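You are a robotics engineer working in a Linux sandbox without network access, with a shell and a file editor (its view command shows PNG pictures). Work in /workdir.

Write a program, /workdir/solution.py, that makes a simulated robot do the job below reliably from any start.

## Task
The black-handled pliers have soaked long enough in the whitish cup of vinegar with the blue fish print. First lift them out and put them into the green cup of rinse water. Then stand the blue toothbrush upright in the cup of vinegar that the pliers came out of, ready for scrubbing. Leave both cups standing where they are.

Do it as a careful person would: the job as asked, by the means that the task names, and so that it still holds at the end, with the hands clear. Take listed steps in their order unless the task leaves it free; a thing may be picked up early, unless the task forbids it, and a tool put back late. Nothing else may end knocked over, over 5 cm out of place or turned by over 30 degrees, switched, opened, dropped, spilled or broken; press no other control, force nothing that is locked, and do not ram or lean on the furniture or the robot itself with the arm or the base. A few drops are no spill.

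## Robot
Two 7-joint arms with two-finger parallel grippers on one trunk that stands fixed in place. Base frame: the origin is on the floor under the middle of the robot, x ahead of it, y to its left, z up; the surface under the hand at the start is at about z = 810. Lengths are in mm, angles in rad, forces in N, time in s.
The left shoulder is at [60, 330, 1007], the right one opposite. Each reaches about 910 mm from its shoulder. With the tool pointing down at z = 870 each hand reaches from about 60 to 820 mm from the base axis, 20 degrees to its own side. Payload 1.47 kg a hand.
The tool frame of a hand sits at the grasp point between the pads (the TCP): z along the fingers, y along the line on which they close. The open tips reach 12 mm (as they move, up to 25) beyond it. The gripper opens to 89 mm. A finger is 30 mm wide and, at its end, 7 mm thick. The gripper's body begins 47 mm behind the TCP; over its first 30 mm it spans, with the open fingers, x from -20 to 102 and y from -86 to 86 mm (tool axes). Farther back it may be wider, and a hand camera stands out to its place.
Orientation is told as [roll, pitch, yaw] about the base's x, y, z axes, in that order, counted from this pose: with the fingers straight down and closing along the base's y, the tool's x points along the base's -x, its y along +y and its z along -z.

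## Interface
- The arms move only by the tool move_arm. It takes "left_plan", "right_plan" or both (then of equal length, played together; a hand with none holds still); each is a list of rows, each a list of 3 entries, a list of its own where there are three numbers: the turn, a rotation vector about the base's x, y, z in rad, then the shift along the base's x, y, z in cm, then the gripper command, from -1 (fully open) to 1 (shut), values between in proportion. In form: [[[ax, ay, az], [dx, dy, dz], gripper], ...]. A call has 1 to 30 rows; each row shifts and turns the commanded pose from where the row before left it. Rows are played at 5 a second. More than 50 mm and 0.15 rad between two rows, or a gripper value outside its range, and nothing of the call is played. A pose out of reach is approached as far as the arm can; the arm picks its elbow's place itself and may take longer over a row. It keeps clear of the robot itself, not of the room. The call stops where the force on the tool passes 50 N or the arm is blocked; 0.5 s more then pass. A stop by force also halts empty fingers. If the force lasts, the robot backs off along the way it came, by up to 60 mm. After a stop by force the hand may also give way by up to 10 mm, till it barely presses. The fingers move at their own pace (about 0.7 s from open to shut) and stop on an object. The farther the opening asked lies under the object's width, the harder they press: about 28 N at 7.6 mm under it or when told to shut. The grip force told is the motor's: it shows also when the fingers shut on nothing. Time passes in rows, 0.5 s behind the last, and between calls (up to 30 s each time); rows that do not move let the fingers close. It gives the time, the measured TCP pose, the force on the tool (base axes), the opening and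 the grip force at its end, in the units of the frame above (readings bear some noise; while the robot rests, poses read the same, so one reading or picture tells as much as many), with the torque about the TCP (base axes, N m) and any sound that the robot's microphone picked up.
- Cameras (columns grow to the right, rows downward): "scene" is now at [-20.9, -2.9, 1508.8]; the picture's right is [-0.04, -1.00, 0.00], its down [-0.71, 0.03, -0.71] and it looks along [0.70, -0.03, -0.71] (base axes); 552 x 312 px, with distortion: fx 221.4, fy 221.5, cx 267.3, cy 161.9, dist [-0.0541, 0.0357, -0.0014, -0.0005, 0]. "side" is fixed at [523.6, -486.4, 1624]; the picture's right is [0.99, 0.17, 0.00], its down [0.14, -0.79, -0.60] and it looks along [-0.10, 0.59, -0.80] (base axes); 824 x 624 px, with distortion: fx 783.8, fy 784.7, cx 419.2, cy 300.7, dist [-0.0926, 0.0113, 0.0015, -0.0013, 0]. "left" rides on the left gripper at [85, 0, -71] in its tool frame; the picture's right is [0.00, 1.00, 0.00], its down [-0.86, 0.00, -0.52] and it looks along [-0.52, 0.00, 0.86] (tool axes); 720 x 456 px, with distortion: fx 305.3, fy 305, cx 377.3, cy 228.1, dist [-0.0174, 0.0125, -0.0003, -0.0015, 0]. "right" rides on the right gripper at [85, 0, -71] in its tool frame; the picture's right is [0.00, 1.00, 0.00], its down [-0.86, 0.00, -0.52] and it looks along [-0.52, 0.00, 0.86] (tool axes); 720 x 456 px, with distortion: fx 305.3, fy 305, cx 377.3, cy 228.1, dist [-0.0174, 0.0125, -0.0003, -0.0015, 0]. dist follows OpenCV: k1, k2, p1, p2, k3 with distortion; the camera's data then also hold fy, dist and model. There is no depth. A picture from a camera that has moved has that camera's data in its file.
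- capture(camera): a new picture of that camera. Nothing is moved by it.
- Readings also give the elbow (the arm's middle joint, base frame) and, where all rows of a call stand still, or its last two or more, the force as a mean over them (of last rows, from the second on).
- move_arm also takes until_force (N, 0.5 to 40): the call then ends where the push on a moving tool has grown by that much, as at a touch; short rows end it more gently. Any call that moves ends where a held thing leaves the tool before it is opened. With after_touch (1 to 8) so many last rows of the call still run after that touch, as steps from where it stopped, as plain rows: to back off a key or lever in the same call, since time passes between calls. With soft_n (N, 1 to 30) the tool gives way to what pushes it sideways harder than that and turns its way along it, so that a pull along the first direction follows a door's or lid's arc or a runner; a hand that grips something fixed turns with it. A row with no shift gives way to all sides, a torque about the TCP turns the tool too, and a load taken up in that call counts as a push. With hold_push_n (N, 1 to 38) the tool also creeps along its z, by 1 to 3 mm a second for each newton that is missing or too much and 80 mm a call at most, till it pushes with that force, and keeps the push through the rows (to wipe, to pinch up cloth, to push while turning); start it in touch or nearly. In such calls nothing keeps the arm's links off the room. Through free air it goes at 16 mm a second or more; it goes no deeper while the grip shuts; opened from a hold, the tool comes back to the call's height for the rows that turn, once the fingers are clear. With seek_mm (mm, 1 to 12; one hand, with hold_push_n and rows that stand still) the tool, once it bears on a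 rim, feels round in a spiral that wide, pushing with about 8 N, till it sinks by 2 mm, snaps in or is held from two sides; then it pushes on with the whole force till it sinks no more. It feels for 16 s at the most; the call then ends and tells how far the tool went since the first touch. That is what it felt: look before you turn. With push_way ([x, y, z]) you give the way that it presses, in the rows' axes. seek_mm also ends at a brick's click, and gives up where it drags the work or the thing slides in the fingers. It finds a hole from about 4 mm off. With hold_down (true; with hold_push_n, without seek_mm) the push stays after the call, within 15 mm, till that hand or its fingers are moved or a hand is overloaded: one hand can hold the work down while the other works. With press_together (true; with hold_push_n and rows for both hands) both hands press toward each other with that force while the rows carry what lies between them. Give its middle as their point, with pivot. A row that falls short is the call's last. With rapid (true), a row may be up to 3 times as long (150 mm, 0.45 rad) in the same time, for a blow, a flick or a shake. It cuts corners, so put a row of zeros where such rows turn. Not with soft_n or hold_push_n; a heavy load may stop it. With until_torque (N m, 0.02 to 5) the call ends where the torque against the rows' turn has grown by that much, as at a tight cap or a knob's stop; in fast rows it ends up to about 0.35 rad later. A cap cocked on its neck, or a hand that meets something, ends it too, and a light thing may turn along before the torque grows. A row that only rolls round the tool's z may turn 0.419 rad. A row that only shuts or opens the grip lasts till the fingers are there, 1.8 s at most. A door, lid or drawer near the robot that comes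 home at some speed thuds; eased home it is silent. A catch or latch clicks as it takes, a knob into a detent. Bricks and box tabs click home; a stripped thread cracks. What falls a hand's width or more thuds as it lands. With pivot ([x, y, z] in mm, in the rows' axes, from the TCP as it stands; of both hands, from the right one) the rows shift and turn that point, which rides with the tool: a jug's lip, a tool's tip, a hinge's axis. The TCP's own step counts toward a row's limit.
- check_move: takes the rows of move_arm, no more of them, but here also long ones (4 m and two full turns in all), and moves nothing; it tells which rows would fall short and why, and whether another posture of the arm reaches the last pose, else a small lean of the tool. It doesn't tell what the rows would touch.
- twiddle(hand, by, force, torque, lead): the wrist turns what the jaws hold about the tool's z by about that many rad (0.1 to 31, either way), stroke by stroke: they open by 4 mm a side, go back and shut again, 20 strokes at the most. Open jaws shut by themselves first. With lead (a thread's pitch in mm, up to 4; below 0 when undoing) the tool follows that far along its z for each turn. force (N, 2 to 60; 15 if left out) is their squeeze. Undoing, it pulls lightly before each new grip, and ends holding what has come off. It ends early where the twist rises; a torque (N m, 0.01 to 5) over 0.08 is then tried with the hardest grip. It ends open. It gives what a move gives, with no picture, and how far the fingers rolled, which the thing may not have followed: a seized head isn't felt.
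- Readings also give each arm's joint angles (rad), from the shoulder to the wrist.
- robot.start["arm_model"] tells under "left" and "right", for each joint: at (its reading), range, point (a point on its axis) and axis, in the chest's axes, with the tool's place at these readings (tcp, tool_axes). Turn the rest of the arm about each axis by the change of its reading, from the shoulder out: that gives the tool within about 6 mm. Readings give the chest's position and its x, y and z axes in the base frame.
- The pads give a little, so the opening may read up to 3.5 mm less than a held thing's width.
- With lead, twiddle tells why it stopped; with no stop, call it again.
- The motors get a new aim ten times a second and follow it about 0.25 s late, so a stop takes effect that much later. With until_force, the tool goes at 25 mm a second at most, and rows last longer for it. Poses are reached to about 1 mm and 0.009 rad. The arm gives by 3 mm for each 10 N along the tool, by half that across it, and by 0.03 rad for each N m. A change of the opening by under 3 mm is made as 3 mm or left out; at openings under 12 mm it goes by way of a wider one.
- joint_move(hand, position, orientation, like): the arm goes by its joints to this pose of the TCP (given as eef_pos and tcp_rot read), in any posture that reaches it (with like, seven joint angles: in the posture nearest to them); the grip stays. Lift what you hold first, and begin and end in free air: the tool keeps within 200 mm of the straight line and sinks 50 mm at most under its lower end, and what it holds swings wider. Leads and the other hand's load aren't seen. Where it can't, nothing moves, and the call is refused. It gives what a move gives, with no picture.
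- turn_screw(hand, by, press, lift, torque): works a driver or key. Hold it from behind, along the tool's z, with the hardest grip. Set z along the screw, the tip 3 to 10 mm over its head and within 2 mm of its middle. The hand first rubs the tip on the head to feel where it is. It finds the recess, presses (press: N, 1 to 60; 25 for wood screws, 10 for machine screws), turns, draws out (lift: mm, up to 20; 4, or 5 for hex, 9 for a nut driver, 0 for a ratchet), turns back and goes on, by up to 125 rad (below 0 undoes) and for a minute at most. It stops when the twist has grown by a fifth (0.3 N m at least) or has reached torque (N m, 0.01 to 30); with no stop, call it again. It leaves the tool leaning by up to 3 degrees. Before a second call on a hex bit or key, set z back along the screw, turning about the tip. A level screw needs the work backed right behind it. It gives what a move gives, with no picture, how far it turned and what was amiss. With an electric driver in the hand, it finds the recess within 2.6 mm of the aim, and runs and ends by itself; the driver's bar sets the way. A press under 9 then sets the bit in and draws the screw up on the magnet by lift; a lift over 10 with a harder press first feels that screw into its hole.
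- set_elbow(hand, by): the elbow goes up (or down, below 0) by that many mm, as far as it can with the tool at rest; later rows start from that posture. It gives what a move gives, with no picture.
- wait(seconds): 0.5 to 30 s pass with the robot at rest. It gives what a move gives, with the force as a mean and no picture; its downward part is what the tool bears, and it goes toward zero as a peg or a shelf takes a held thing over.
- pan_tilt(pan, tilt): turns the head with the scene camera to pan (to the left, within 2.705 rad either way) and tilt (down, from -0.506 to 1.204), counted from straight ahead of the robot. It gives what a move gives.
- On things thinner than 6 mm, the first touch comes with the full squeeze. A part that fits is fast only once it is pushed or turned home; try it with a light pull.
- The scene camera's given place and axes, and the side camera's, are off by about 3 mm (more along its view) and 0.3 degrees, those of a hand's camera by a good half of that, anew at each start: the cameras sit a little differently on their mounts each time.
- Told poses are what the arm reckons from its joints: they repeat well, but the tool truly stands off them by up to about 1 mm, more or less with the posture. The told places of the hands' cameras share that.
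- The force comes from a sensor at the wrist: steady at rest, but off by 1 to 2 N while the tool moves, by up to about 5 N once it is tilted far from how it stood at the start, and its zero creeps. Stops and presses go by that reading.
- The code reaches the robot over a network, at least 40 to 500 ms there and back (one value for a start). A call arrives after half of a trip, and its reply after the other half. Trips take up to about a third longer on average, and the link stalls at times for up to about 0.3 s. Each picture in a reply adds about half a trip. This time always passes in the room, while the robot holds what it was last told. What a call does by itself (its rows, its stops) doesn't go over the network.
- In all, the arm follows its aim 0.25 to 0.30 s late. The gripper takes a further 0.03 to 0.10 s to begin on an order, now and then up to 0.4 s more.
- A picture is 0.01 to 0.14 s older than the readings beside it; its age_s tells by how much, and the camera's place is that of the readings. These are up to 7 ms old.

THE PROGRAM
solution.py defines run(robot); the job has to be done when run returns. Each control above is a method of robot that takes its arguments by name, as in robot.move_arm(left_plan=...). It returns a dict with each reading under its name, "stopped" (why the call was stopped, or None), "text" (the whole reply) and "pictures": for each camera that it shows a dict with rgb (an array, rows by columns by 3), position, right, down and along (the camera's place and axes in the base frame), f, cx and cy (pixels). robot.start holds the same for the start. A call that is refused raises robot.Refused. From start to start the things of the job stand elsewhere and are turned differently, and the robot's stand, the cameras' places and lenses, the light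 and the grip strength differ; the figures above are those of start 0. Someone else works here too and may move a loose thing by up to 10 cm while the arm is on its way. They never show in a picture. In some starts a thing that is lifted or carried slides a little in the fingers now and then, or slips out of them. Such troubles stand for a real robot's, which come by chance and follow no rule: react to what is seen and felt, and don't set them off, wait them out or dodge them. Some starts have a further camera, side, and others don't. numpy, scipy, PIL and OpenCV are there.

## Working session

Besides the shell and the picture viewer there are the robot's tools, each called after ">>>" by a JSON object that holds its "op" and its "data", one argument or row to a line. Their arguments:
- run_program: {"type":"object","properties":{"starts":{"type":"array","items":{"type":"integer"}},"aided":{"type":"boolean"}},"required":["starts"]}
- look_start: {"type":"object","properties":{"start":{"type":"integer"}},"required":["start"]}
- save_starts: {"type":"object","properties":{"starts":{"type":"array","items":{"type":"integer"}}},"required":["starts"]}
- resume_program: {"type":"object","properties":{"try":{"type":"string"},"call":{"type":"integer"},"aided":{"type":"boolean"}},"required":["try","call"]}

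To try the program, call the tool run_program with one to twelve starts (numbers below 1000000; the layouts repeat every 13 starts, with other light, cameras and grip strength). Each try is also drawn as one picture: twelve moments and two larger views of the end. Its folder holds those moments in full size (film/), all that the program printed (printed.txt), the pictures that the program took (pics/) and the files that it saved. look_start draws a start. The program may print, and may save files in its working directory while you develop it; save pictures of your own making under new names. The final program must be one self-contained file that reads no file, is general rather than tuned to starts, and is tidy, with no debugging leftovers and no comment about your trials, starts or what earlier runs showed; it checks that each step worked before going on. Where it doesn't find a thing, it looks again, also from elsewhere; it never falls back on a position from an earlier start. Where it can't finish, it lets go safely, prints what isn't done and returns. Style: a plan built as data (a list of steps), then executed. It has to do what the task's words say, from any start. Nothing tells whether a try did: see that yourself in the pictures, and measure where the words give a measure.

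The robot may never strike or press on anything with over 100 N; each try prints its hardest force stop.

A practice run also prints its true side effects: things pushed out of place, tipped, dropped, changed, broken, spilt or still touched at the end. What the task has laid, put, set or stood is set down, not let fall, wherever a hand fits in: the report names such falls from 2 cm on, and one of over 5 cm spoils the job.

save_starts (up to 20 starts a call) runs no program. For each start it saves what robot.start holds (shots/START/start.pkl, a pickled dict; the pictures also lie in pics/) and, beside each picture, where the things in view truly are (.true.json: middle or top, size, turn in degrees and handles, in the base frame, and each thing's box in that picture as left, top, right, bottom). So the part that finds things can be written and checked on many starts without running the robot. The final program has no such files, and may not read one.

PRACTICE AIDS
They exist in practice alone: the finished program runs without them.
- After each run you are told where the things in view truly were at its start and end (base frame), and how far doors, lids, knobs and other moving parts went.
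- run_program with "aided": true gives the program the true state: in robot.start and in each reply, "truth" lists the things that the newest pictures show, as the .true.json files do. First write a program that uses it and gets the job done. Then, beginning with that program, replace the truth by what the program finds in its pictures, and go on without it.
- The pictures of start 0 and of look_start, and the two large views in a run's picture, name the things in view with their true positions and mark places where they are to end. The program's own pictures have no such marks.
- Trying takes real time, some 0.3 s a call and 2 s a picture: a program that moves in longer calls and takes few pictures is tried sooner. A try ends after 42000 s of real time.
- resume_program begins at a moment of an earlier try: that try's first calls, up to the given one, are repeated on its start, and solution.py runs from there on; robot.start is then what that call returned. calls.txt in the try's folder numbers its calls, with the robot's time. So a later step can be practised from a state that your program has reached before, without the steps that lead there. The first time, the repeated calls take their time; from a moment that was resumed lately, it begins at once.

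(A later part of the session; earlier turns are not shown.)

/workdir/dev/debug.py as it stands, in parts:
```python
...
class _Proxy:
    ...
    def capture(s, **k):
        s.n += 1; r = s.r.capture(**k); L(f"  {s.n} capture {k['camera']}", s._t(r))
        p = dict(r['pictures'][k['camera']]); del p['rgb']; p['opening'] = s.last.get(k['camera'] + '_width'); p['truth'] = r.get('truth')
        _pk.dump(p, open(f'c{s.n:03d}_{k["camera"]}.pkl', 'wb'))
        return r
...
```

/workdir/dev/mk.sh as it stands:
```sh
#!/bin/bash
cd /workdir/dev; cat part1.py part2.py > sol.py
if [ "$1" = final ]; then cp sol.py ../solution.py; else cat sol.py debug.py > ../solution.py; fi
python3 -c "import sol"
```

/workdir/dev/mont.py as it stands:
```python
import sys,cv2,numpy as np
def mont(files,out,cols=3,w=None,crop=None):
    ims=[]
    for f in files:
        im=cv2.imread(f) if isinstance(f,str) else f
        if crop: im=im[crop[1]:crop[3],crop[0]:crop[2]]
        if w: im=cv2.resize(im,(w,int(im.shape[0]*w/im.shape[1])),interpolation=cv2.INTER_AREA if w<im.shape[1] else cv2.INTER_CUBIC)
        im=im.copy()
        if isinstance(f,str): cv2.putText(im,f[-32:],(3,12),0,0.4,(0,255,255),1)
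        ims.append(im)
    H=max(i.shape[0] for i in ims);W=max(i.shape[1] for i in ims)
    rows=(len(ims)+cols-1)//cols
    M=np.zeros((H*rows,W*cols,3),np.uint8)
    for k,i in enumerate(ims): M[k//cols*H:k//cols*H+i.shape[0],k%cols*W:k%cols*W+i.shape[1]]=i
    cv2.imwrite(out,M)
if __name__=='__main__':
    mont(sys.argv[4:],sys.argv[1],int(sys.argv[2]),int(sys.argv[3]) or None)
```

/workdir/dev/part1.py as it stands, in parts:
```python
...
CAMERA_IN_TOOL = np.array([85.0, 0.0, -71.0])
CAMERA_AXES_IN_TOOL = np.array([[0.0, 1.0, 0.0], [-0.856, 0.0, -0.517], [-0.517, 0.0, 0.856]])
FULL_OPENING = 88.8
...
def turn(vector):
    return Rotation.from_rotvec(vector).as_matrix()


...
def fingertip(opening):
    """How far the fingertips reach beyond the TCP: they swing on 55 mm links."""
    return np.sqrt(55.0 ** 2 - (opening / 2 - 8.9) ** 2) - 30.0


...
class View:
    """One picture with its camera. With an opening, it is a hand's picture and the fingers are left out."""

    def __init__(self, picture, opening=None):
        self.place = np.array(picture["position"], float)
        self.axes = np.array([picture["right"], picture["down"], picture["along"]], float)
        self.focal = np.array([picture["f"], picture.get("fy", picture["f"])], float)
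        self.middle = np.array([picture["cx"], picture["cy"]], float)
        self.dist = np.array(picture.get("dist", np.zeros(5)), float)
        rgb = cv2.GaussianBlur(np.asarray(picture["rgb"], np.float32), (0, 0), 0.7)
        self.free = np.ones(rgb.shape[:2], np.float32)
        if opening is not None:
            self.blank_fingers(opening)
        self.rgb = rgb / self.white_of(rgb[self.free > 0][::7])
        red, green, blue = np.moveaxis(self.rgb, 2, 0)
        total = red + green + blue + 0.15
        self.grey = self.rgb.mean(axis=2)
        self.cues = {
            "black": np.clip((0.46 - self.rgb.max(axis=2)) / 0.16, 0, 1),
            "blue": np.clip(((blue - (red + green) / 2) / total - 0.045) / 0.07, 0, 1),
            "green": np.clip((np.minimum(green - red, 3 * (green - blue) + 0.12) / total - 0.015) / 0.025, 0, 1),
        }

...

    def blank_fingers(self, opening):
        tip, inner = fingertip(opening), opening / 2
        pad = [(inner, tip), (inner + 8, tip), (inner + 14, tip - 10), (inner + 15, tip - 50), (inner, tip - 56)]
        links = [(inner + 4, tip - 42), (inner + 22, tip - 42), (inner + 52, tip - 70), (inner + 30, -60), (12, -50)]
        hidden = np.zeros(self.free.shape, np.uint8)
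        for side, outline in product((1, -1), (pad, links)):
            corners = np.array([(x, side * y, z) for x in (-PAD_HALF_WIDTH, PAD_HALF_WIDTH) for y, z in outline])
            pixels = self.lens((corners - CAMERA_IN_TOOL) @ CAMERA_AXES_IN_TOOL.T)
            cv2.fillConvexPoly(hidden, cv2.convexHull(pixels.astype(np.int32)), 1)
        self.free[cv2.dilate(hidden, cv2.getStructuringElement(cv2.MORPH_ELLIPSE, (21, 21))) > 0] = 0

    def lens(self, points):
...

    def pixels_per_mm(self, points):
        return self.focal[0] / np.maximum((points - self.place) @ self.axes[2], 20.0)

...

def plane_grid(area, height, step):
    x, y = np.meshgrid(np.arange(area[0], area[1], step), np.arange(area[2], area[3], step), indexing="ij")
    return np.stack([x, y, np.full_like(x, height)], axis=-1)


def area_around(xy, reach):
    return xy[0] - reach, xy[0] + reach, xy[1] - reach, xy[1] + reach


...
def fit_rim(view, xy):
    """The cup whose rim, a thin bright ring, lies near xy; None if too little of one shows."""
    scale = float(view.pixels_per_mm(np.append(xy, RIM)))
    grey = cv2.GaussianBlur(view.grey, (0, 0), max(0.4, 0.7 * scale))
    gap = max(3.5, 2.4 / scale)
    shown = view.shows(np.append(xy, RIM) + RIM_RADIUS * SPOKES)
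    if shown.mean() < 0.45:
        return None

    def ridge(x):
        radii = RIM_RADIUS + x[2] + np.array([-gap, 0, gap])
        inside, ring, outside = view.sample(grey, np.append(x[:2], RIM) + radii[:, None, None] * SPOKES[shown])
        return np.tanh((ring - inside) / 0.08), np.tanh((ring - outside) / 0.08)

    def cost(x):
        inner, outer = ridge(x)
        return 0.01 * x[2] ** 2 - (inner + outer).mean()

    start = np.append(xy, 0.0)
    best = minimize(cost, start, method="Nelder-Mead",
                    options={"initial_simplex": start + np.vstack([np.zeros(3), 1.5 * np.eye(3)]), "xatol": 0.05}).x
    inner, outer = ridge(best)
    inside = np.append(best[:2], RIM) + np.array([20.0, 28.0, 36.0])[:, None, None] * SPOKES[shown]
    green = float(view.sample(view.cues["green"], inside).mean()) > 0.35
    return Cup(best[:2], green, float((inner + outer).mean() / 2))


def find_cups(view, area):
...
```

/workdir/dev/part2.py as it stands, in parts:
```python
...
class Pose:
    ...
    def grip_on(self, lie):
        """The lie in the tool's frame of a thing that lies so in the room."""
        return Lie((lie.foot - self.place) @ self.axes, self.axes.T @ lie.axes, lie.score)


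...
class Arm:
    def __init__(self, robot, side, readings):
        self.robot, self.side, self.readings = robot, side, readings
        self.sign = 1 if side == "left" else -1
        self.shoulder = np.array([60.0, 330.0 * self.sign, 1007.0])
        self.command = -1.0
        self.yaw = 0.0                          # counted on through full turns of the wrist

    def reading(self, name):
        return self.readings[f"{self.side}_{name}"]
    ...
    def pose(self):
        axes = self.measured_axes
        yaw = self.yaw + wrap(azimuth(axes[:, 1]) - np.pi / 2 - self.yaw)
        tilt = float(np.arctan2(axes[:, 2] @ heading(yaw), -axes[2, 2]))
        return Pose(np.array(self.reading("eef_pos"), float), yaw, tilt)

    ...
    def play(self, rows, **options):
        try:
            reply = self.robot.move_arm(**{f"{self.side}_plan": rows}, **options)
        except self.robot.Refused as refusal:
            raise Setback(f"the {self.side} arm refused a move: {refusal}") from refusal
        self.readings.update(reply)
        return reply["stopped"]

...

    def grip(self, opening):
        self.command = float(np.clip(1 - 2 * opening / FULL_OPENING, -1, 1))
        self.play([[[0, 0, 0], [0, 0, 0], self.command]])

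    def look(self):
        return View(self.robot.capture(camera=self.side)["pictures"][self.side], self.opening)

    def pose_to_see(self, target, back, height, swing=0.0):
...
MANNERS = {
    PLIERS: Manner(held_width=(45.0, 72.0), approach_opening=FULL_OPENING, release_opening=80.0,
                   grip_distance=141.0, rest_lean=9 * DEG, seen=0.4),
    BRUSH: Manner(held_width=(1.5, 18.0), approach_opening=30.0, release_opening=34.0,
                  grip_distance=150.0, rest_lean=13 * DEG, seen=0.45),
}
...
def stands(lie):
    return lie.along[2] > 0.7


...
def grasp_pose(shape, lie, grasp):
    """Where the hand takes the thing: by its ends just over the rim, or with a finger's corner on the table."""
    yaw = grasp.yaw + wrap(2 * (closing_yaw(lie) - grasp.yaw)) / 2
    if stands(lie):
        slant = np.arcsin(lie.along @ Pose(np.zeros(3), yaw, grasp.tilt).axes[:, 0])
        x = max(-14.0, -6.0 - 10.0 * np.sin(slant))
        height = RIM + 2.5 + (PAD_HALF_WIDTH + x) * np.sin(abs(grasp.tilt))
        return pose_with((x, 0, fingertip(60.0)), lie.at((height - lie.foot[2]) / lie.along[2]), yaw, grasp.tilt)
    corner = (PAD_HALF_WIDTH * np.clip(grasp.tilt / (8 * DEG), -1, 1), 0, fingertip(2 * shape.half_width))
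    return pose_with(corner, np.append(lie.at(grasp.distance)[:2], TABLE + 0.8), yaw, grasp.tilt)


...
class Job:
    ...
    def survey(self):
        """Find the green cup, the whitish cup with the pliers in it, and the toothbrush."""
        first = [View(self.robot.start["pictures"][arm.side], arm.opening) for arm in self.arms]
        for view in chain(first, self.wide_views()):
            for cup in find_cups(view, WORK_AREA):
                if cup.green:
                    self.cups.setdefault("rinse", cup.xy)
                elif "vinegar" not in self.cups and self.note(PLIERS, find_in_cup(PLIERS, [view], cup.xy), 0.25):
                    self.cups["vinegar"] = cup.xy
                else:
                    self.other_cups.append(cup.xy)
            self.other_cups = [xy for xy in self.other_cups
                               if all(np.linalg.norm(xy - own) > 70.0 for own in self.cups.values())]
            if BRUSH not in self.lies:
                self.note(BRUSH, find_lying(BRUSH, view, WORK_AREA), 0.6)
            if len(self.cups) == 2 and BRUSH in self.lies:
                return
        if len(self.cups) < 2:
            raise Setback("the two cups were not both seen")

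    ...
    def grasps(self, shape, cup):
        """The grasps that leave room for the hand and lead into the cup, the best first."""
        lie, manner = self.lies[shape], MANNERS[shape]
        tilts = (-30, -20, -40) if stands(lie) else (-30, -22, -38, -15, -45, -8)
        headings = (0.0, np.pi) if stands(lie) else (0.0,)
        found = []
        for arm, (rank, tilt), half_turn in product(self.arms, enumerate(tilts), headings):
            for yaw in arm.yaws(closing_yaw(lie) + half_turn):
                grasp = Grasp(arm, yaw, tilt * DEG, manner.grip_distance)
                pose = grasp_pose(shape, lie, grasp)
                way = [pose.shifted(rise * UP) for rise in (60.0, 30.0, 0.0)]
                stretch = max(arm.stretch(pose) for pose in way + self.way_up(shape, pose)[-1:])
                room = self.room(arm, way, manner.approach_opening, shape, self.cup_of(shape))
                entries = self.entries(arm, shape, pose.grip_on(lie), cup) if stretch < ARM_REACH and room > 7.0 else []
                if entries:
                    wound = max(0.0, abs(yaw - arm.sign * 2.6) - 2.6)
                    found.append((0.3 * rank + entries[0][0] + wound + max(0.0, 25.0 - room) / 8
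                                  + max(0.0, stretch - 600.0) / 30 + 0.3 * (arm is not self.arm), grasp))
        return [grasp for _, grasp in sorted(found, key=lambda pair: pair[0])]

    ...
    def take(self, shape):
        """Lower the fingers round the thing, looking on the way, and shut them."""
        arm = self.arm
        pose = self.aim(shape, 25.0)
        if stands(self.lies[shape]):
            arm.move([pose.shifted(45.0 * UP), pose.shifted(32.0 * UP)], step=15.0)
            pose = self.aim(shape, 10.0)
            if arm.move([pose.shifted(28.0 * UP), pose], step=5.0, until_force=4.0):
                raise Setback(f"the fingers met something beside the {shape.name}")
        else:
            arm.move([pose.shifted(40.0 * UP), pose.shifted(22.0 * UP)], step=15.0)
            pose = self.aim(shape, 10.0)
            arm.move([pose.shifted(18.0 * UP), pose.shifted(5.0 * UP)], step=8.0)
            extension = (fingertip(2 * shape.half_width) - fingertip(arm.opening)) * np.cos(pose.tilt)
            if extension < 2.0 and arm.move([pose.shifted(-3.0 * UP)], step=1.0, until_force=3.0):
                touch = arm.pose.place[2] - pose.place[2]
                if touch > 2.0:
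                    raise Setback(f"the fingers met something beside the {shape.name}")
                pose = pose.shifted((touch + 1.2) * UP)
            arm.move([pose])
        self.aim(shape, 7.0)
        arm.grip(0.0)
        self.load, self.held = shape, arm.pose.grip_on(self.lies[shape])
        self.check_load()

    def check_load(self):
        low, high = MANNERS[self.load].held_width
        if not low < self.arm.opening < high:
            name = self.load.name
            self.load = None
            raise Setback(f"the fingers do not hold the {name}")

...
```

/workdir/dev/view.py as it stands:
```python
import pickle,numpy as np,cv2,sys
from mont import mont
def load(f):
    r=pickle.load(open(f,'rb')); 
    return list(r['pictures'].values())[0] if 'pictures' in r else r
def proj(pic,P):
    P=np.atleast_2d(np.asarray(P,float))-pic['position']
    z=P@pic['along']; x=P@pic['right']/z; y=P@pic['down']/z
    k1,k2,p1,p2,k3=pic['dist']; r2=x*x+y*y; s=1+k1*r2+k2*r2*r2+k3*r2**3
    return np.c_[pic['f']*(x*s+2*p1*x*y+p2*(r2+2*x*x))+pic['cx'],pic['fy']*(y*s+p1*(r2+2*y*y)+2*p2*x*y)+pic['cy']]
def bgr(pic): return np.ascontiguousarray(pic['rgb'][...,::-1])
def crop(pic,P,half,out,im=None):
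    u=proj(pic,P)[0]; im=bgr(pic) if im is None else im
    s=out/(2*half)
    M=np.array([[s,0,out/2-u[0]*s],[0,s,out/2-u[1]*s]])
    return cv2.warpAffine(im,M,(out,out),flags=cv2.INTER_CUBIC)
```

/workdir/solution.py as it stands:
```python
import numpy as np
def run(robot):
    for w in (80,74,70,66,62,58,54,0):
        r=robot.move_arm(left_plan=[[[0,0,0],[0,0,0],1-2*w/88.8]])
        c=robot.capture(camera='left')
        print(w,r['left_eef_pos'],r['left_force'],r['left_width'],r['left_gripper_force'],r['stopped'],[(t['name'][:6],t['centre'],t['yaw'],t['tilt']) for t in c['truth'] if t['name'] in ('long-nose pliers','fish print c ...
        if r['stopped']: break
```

>>> {"op": "resume_program", "data": {
  "try": "007_start0",
  "call": 12,
  "aided": true
}}

```text
start 0: the program ran to its end; ended at 32 s after 16 calls; force stops 0; side effects: pliers is still touched; pliers arm is still touched; picture: runs/008_start0/film.png
truly, at the start (base frame, mm): long-nose pliers middle [622.0, 154.0, 889.0], turned -155.0 degrees; rinse cup middle [567.0, -144.0, 877.0], turned 76.0 degrees; blue toothbrush middle [448.0, -2.0, 818.0], turned 13.0 degrees; pliers handle middle [613.0, 178.0, 893.0], turned to -0.0 degrees (shut 0.0, open 42.0); fish print cup middle [611.0, 160.0, 877.0], turned -90.0 degrees
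truly, at the end (base frame, mm): long-nose pliers middle [622.0, 155.0, 889.0], turned -153.0 degrees; rinse cup middle [567.0, -144.0, 877.0], turned 76.0 degrees; blue toothbrush middle [448.0, -2.0, 818.0], turned 13.0 degrees; pliers handle middle [612.0, 179.0, 894.0], turned to -0.0 degrees (shut 0.0, open 42.0); fish print cup middle [611.0, 160.0, 877.0], turned -90.0 degrees; dry leaf scrap middle [828.0, 274.0, 811.0], turned -90.0 degrees; eye bolt middle [720.0, 450.0, 814.0], turned -60.0 degrees; plain cup middle [831.0, 500.0, 877.0], turned -90.0 degrees; hinge middle [733.0, 576.0, 813.0], turned -15.0 degrees
truly, parts that move: pliers handle turns from 0 (shut) to 42 (open) degrees: -0 at the start, -0 to -0 on the way, -0 at the end
80 [638.2, 175.5, 971.0] [0.3, 0.1, 0.1] 80.1 0.0 None [('long-n', [622.0, 154.0, 889.0], -155.0, 70), ('fish p', [611.0, 160.0, 877.0], -90.0, 0)]
74 [638.2, 175.5, 971.0] [0.1, 0.0, 0.2] 73.9 0.0 None [('long-n', [622.0, 154.0, 889.0], -155.0, 70), ('fish p', [611.0, 160.0, 877.0], -90.0, 0)]
70 [638.2, 175.5, 971.0] [0.3, -0.3, -0.1] 70.0 0.1 None [('long-n', [622.0, 154.0, 889.0], -155.0, 70), ('fish p', [611.0, 160.0, 877.0], -90.0, 0)]
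66 [638.3, 175.1, 971.3] [0.3, -0.4, 0.0] 66.1 0.2 None [('long-n', [622.0, 154.0, 889.0], -155.0, 70), ('fish p', [611.0, 160.0, 877.0], -90.0, 0)]
62 [638.5, 174.8, 971.7] [1.1, -0.6, 1.3] 62.4 1.2 None [('long-n', [622.0, 155.0, 889.0], -153.0, 71), ('fish p', [611.0, 160.0, 877.0], -90.0, 0)]
58 [638.5, 174.8, 971.8] [0.8, -0.3, 2.5] 62.4 16.1 None [('long-n', [622.0, 155.0, 889.0], -153.0, 70), ('fish p', [611.0, 160.0, 877.0], -90.0, 0)]
54 [638.5, 174.8, 971.8] [0.7, -0.2, 2.6] 62.4 26.7 None [('long-n', [622.0, 155.0, 889.0], -153.0, 70), ('fish p', [611.0, 160.0, 877.0], -90.0, 0)]
0 [638.5, 174.8, 971.8] [0.8, -0.3, 2.5] 62.4 26.6 None [('long-n', [622.0, 155.0, 889.0], -153.0, 70), ('fish p', [611.0, 160.0, 877.0], -90.0, 0)]
```

```bash
cd /workdir/dev; cat calib.py | head -60; cat test1.py; python3 - <<'E'
from view import *
import pickle, part1 as P
ims=[]
for s in (0,1,2,3):
  st=pickle.load(open(f'../shots/{s}/start.pkl','rb'))
  for side in ('left',):
    pic=st['pictures'][side]; v=P.View(pic,88.8); w=st[side+'_width']; tip=P.fingertip(w)
    for sg in (-1,1):
        pts=np.array([(15,sg*w/2,tip),(-15,sg*w/2,tip),(-15,sg*w/2,tip-40),(15,sg*(w/2+7),tip)])
        px=v.lens((pts-P.CAMERA_IN_TOOL)@P.CAMERA_AXES_IN_TOOL.T)
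        u=px[1]+(0,10); k=3; M=np.array([[k,0,180-u[0]*k],[0,k,240-u[1]*k]])
        im=cv2.warpAffine(bgr(pic),M,(360,480),flags=cv2.INTER_CUBIC)
        im=np.clip((im/255.)**0.6*255,0,255).astype(np.uint8)
        for q in px@M[:,:2].T+M[:,2]: cv2.circle(im,(int(q[0]),int(q[1])),3,(0,0,255),-1)
        ims.append(im)
mont(ims,'/tmp/a.png',4)
E
```

```text
from part1 import *
from view import load
np.set_printoptions(precision=2,suppress=True)
names=[f'002_start0/{n}' for n in 'a0 a1 b0 b1 b2 b3'.split()]+[f'004_start0/{n}' for n in 'p0 p1 p2'.split()]
vs=[View(load(f'../runs/{n}.pkl'),88.8) for n in names]; pl=[v.place.copy() for v in vs]
al=np.array([np.sin(20*DEG)*np.cos(25*DEG),np.sin(20*DEG)*np.sin(25*DEG),np.cos(20*DEG)])
l0=Lie(np.array([611-18,160-8.5,812.5]),axes_from(al,heading(115*DEG)))
sm=[pixels_near(PLIERS,l0,v,7) for v in vs]
def mk(x):
    z=np.array(HANDLE_Z,float); z[0]+=x[8]; z[-1]+=x[9]
    return make_shape('p',161,33,'black',[ball_row(z,s*(HANDLE_Y+x[:8]),np.linspace(4.1+x[10],4.1+x[11],8),24) for s in(1,-1)])
def res(x):
    sh=mk(x); l=Lie(l0.foot+[x[12],x[13],0],turn([x[17]/100,x[18]/100,x[19]/100])@l0.axes); o=[]
    for v,p,(px,c) in zip(vs,pl,sm):
        v.place=p+x[14:17]@v.axes
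        o.append(.5+.5*np.tanh(outline_depth(sh,l,v,px)/1.0)-c)
    return np.concatenate(o+[.1*x])
def jac(x):
    h=res(x); return np.stack([(res(x+e)-h)/.05 for e in .05*np.eye(len(x))],1)
r=least_squares(res,np.zeros(20),jac,max_nfev=25); x=r.x
print(HANDLE_Y+x[:8],x[8:12],x[12:14],'cam',x[14:17],x[17:])
import pickle,json,glob,sys,time
from part1 import *
def truth(s):
    th={}
    for f in glob.glob(f'../shots/{s}/pics/*.true.json')+glob.glob(f'../shots/{s%13}/pics/*.true.json'):
        for t in json.load(open(f))['things']: th[t['name']]=t
    return th
np.set_printoptions(precision=1,suppress=True)
for s in range(int(sys.argv[1]),int(sys.argv[2])):
    d=pickle.load(open(f'../shots/{s}/start.pkl','rb')); th=truth(s)
    vin=np.array(th['long-nose pliers']['centre'][:2])+[-11,6]; gr=np.array(th['rinse cup']['centre'][:2])
    tb=th['blue toothbrush']
    for h in('left','right'):
        t0=time.time(); v=View(d['pictures'][h],d[h+'_width']); cups=find_cups(v,WORK_AREA); o=''
        for c in cups:
            if np.linalg.norm(c.xy-vin)<15:
                l=find_in_cup(PLIERS,[v],c.xy)
                o+=f' V{"!!" if c.green else ""}{np.linalg.norm(c.xy-vin):.0f}/{c.score:.2f} P{l.score:.2f},{np.linalg.norm(l.at(150)-np.append(vin+30*heading(25*DEG)[:2],953)):.0f}'
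            elif np.linalg.norm(c.xy-gr)<15: o+=f' G{"" if c.green else "!!"}{np.linalg.norm(c.xy-gr):.0f}/{c.score:.2f}'
            else: o+=f' X{"g" if c.green else ""}{c.xy.round()}/{c.score:.2f} P{find_in_cup(PLIERS,[v],c.xy).score:.2f}'
        b=find_lying(BRUSH,v,WORK_AREA); f=nudged(b,60,np.zeros(3),[0,0,np.pi])
        o+=f' | B{b.score:.2f} e{np.linalg.norm(b.at(95)[:2]-tb["centre"][:2]):.0f} a{wrap(azimuth(b.along)-tb["yaw"]*DEG)/DEG:.0f} n{neck_contrast(v,b):.2f}/{neck_contrast(v,f):.2f}'
        p=find_lying(PLIERS,v,WORK_AREA)
        print(s,h[0],o,f'| LP{p.score:.2f} {time.time()-t0:.1f}s')
```

View /tmp/a.png

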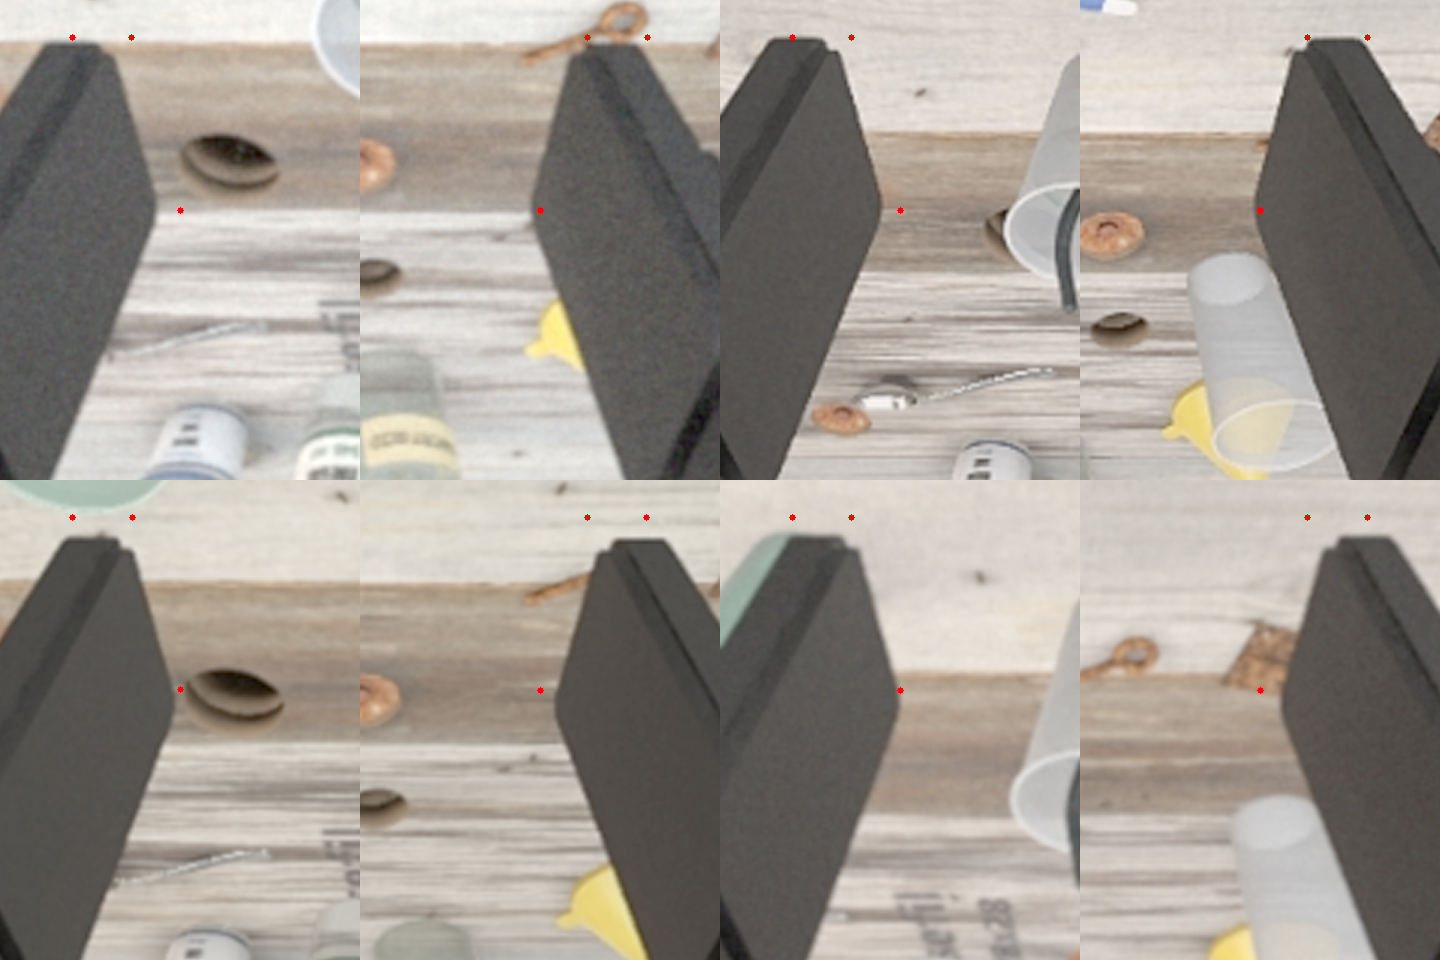

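```bash
cd /workdir/dev; cat > cal2.py <<'E'
import pickle,sys
from part1 import *
np.set_printoptions(precision=2,suppress=True)
def edges(opening,a=0.,b=0.,c=0.):
    tip,inner=fingertip(opening),opening/2
    side=[((-15+a,inner,z),(-1,0,0)) for z in tip-np.linspace(6,40,14)]
    end=[((x,inner,tip-b),(0,0,1)) for x in np.linspace(-9,11,10)]
    top=[((15-c,inner+y,tip),(0.7,0,0.7)) for y in np.linspace(3,7,6)]
    P,N=(np.array(v,float) for v in zip(*(side+end+top)))
    return np.vstack([P,P*(1,-1,1)]),np.vstack([N,N])
def shift(v,opening,abc,free=False):
    x=np.zeros(6 if free else 3)
    for blur,gap in ((3.0,2.5),(0.7,0.8)):
        g=cv2.GaussianBlur(np.minimum(v.grey,0.55),(0,0),blur)
        def cost(x):
            P,N=edges(opening,*(x[3:]+abc if free else abc))
            px=v.lens((np.stack([P+gap*N,P-gap*N])-CAMERA_IN_TOOL)@CAMERA_AXES_IN_TOOL.T-x[:3])
            o,i=map_coordinates(g,[px[...,1],px[...,0]],order=1)
            return (i-o).mean()+1e-4*x@x
        r=minimize(cost,x,method='Nelder-Mead',options={'initial_simplex':x+np.vstack([np.zeros(len(x)),np.eye(len(x))]),'xatol':0.02}); x=r.x
    return x,r.fun
if __name__=='__main__':
  abc=np.array(eval(sys.argv[1]),float); A=[]
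  for s in range(40):
    d=pickle.load(open(f'../shots/{s}/start.pkl','rb'))
    for h in ('left','right'):
        v=View(d['pictures'][h],d[h+'_width']); x,f=shift(v,d[h+'_width'],abc); A.append([*x,f])
  A=np.array(A); print(A[:12]); print(A.mean(0),A.std(0),A.min(0),A.max(0))
E
python3 cal2.py "(0,0,0)"; python3 cal2.py "(1,1,0)" | tail -1;  python3 cal2.py "(1,0.5,0.5)" | tail -1; python3 cal2.py "(0.5,1,0.5)" | tail -1
```

```text
[[ 2.17 -0.01  1.92 -0.17]
 [ 2.54 -1.06 -1.25 -0.2 ]
 [ 1.65  0.41  1.48 -0.23]
 [ 0.57  0.31  2.87 -0.19]
 [-0.53 -1.54  2.97 -0.21]
 [ 2.04  0.97 -1.53 -0.19]
 [-1.21 -1.35  3.25 -0.2 ]
 [ 0.54 -0.21  2.98 -0.21]
 [ 0.18 -1.15  4.13 -0.22]
 [-0.59 -1.46  5.35 -0.21]
 [ 0.7   0.78  5.3  -0.2 ]
 [ 2.46  0.12  1.83 -0.19]]
[ 0.31 -0.37  2.62 -0.21] [1.23 0.93 2.09 0.01] [-2.64 -2.63 -1.53 -0.24] [ 3.49  2.    8.6  -0.17]
[ 0.31 -0.64  1.29 -0.21] [1.23 0.94 2.09 0.01] [-2.65 -2.87 -2.93 -0.25] [ 3.49  1.68  7.07 -0.18]
[ 0.31 -0.53  1.63 -0.23] [1.23 0.93 2.12 0.01] [-2.63 -2.76 -2.67 -0.25] [ 3.5   1.78  7.96 -0.2 ]
[ 0.31 -0.21  1.54 -0.21] [1.23 0.94 2.09 0.01] [-2.65 -2.44 -2.65 -0.25] [ 3.48  2.1   7.34 -0.18]
```

```bash
cd /workdir/dev; for t in "(2,0.5,0.5)" "(2,0,0.5)" "(2,0.5,1)" "(2,1,1)" "(2,0,1)" "(2,0.5,1.5)"; do echo $t $(python3 cal2.py "$t" | tail -1) & done; wait
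python3 - <<'E'
from cal2 import *
from view import load
for f,w in (('../runs/004_start0/p2.pkl',88.8),('../runs/004_start0/p0.pkl',88.8),('../runs/004_start0/p10.pkl',80.1),('../runs/004_start0/t0.pkl',30.5)):
    p=load(f); v=View(p,w); x,_=shift(v,w,np.array([2,.5,1])); c0=find_cups(v,area_around((611,160),60)); v.place=v.place+x@v.axes; c1=find_cups(v,area_around((611,160),60))
    print(x,[c.xy for c in c0],[c.xy for c in c1])
E
```

```text
(2,0,0.5) [ 0.31 -0.99 1.38 -0.2 ] [1.23 0.93 2.1 0.01] [-2.64 -3.26 -3.05 -0.22] [ 3.51 1.25 6.97 -0.18]
(2,0.5,0.5) [ 0.31 -0.95 0.99 -0.22] [1.23 0.94 2.11 0.01] [-2.65 -3.14 -3.37 -0.24] [ 3.52 1.45 6.93 -0.2 ]
(2,1,1) [ 0.31 -0.66 0.58 -0.22] [1.23 0.95 2.1 0.01] [-2.65 -2.99 -3.7 -0.24] [ 3.52 1.79 6.57 -0.2 ]
(2,0,1) [ 0.29 -0.65 1.33 -0.18] [1.25 0.95 2.16 0.01] [-2.64 -2.99 -3.24 -0.2 ] [ 3.53 1.57 6.98 -0.16]
(2,0.5,1) [ 0.3 -0.67 0.93 -0.2 ] [1.23 0.95 2.1 0.01] [-2.66 -2.93 -3.42 -0.22] [ 3.52 1.81 6.85 -0.18]
(2,0.5,1.5) [ 0.29 -0.37 0.98 -0.18] [1.24 0.99 2.12 0.01] [-2.66 -2.7 -3.56 -0.2 ] [ 3.53 2.29 6.85 -0.16]
[ 2.13 -0.3   0.51] [array([612.32, 162.73])] [array([613.75, 161.02])]
[ 2.17 -0.2   0.59] [array([610.66, 161.71])] [array([611.61, 159.74])]
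[ 2.14 -0.3   0.53] [] []
[2.16 0.33 3.06] [] []
```

```bash
cd /workdir/dev; for t in "(1.5,1.5,1.5)" "(2,2,2)" "(1.5,2,1.5)" "(1,2,1.5)" "(2,1.5,2)" "(1.5,2,2)"; do echo $t $(python3 cal2.py "$t" | tail -1) & done; wait
python3 - <<'E'
import pickle,glob,json
from part1 import *
import cal2
from cal2 import shift
# compare calibrations by where cups and truth lie
for abc in (None,(1.5,1.5,1.5),(1,.5,.5)):
  E=[]
  for s in range(26):
    d=pickle.load(open(f'../shots/{s}/start.pkl','rb')); th={}
    for f in glob.glob(f'../shots/{s}/pics/*.true.json'):
        for t in json.load(open(f))['things']: th[t['name']]=t
    for h in ('left','right'):
        v=View(d['pictures'][h],d[h+'_width'])
        if abc: v.place=v.place+shift(v,d[h+'_width'],np.array(abc))[0]@v.axes
        for n in ('rinse cup','fish print cup'):
            if n in th:
                c=fit_rim(v,np.array(th[n]['centre'][:2]))
                if c and c.score>0.55: E.append(c.xy-th[n]['centre'][:2])
  E=np.array(E); print(abc,len(E),E.mean(0),E.std(0))
E
```

```text
(1.5,2,1.5) [ 0.31 -0.09 0.1 -0.23] [1.22 0.94 2.08 0.01] [-2.64 -2.32 -4.21 -0.26] [ 3.48 2.27 6.07 -0.21]
(2,2,2) [ 0.31 -0.12 -0.24 -0.22] [1.22 0.96 2.1 0.01] [-2.63 -2.49 -4.55 -0.24] [ 3.48 2.28 5.71 -0.19]
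(1.5,1.5,1.5) [ 0.31 -0.18 0.47 -0.23] [1.23 0.95 2.09 0.01] [-2.64 -2.55 -3.84 -0.25] [ 3.52 2.19 6.42 -0.21]
(2,1.5,2) [ 0.31 -0.18 0.14 -0.2 ] [1.22 0.95 2.1 0.01] [-2.65 -2.47 -4.24 -0.22] [ 3.53 2.17 5.99 -0.17]
(1.5,2,2) [ 0.31 0.07 0.07 -0.23] [1.22 0.95 2.09 0.01] [-2.64 -2.17 -4.24 -0.25] [ 3.48 2.49 6.06 -0.2 ]
(1,2,1.5) [ 0.31 0.17 0.39 -0.23] [1.23 0.94 2.08 0.01] [-2.64 -1.96 -3.89 -0.27] [ 3.49 2.55 6.34 -0.2 ]
None 51 [-1.82 -0.09] [2.21 2.5 ]
(1.5, 1.5, 1.5) 55 [-2.61  0.22] [1.99 1.75]
(1, 0.5, 0.5) 50 [-3.2   0.39] [2.05 1.78]
```

```bash
cd /workdir/dev; python3 - <<'E'
import re
p=open('part1.py').read()
p=p.replace('''    def __init__(self, picture, opening=None):
        self.place = np.array(picture["position"], float)
        self.axes = np.array([picture["right"], picture["down"], picture["along"]], float)
''','''    def __init__(self, picture, opening, camera_shift=np.zeros(3)):
        self.axes = np.array([picture["right"], picture["down"], picture["along"]], float)
        self.place = np.array(picture["position"], float) + camera_shift @ self.axes
''')
p=p.replace('''    """One picture with its camera. With an opening, it is a hand's picture and the fingers are left out."""''','''    """A picture from a hand's camera, with the fingers left out."""''')
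p=p.replace('''        if opening is not None:
            self.blank_fingers(opening)
''','''        self.blank_fingers(opening, camera_shift)
''')
p=p.replace('''    def blank_fingers(self, opening):''','''    def blank_fingers(self, opening, camera_shift):''')
p=p.replace('''            pixels = self.lens((corners - CAMERA_IN_TOOL) @ CAMERA_AXES_IN_TOOL.T)
''','''            pixels = self.project_from_tool(corners, camera_shift)
''')
p=p.replace('''    def pixels_per_mm(self''','''    def project_from_tool(self, points, camera_shift):
        return self.lens((points - CAMERA_IN_TOOL) @ CAMERA_AXES_IN_TOOL.T - camera_shift)

    def pixels_per_mm(self''')
p=p.replace('''def plane_grid(area''','''def simplex_search(cost, start, size):
    simplex = start + np.vstack([np.zeros(len(start)), size * np.eye(len(start))])
    return minimize(cost, start, method="Nelder-Mead", options={"initial_simplex": simplex, "xatol": 0.03}).x


def measure_camera_shift(view, opening):
    """How far, in its own axes, the camera sits off its told place: found from the edges of the dark fingers."""
    tip, inner = fingertip(opening), opening / 2
    edge = [((-13.5, inner, tip - back), (-1, 0, 0)) for back in np.linspace(6, 40, 14)]
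    edge += [((x, inner, tip - 2.0), (0, 0, 1)) for x in np.linspace(-9, 11, 10)]
    edge += [((13.5, inner + y, tip), (0.7, 0, 0.7)) for y in np.linspace(3, 7, 6)]
    points, outward = (np.vstack([part, np.multiply(part, (1, -1, 1))]) for part in zip(*edge))
    shift = np.zeros(3)
    for blur, gap in ((3.0, 2.5), (0.7, 0.8)):
        grey = cv2.GaussianBlur(np.minimum(view.grey, 0.55), (0, 0), blur)

        def cost(shift):
            pixels = view.project_from_tool(np.stack([points + gap * outward, points - gap * outward]), shift)
            outside, inside = map_coordinates(grey, [pixels[..., 1], pixels[..., 0]], order=1)
            return (inside - outside).mean() + 1e-4 * shift @ shift

        shift = simplex_search(cost, shift, 1.0)
    return shift


def plane_grid(area''')
p=p.replace('''    start = np.append(xy, 0.0)
    best = minimize(cost, start, method="Nelder-Mead",
                    options={"initial_simplex": start + np.vstack([np.zeros(3), 1.5 * np.eye(3)]), "xatol": 0.05}).x
''','''    best = simplex_search(cost, np.append(xy, 0.0), 1.5)
''')
open('part1.py','w').write(p)

p=open('part2.py').read()
p=p.replace('''        self.yaw = 0.0                          # counted on through full turns of the wrist
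''','''        self.yaw = 0.0                          # counted on through full turns of the wrist
        self.camera_shift = measure_camera_shift(View(robot.start["pictures"][side], self.opening), self.opening)
''')
p=p.replace('''    def grip(self, opening):
        self.command = float(np.clip(1 - 2 * opening / FULL_OPENING, -1, 1))
        self.play([[[0, 0, 0], [0, 0, 0], self.command]])

    def look(self):
        return View(self.robot.capture(camera=self.side)["pictures"][self.side], self.opening)
''','''    def grip(self, *openings):
        """Bring the fingers to each of these openings in turn."""
        commands = [float(np.clip(1 - 2 * opening / FULL_OPENING, -1, 1)) for opening in openings]
        self.command = commands[-1]
        self.play([[[0, 0, 0], [0, 0, 0], command] for command in commands])

    def view(self, reply):
        return View(reply["pictures"][self.side], self.opening, self.camera_shift)

    def look(self):
        return self.view(self.robot.capture(camera=self.side))
''')
p=p.replace('''first = [View(self.robot.start["pictures"][arm.side], arm.opening) for arm in self.arms]''','''first = [arm.view(self.robot.start) for arm in self.arms]''')
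p=p.replace('''        x = max(-14.0, -6.0 - 10.0 * np.sin(slant))
''','''        x = -9.0 * np.sin(slant)
''')
p=p.replace('''        arm.grip(0.0)
        self.load, self.held = shape, arm.pose.grip_on(self.lies[shape])
        self.check_load()
''','''        low, high = MANNERS[shape].held_width
        arm.grip(*np.arange(high, low, -3.2))
        self.load, self.held = shape, arm.pose.grip_on(self.lies[shape])
        arm.grip(0.0)
        self.check_load()
''')
p=p.replace("tilts = (-30, -20, -40) if stands(lie)","tilts = (-16, -23, -30, -38) if stands(lie)")
p=p.replace("held_width=(45.0, 72.0)","held_width=(50.0, 73.0)")
open('part2.py','w').write(p)
E
./mk.sh
```

```text
(no output)
```

>>> {"op": "run_program", "data": {
  "starts": [0],
  "aided": true
}}

```text
start 0: the program ran to its end; ended at 125 s after 76 calls; force stops 0; side effects: none; picture: runs/009_start0/film.png
truly, at the start (base frame, mm): long-nose pliers middle [622.0, 154.0, 889.0], turned -155.0 degrees; rinse cup middle [567.0, -144.0, 877.0], turned 76.0 degrees; blue toothbrush middle [448.0, -2.0, 818.0], turned 13.0 degrees; pliers handle middle [613.0, 178.0, 893.0], turned to -0.0 degrees (shut 0.0, open 42.0); fish print cup middle [611.0, 160.0, 877.0], turned -90.0 degrees
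truly, at the end (base frame, mm): long-nose pliers middle [567.0, -167.0, 892.0], turned 140.0 degrees; rinse cup middle [563.0, -150.0, 877.0], turned 82.0 degrees; blue toothbrush middle [623.0, 160.0, 899.0], turned 0.0 degrees
truly, parts that move: pliers handle turns from 0 (shut) to 42 (open) degrees: -0 at the start, -0 to -0 on the way, -0 at the end
The pliers are in the rinse cup and the toothbrush stands in the vinegar cup.
```

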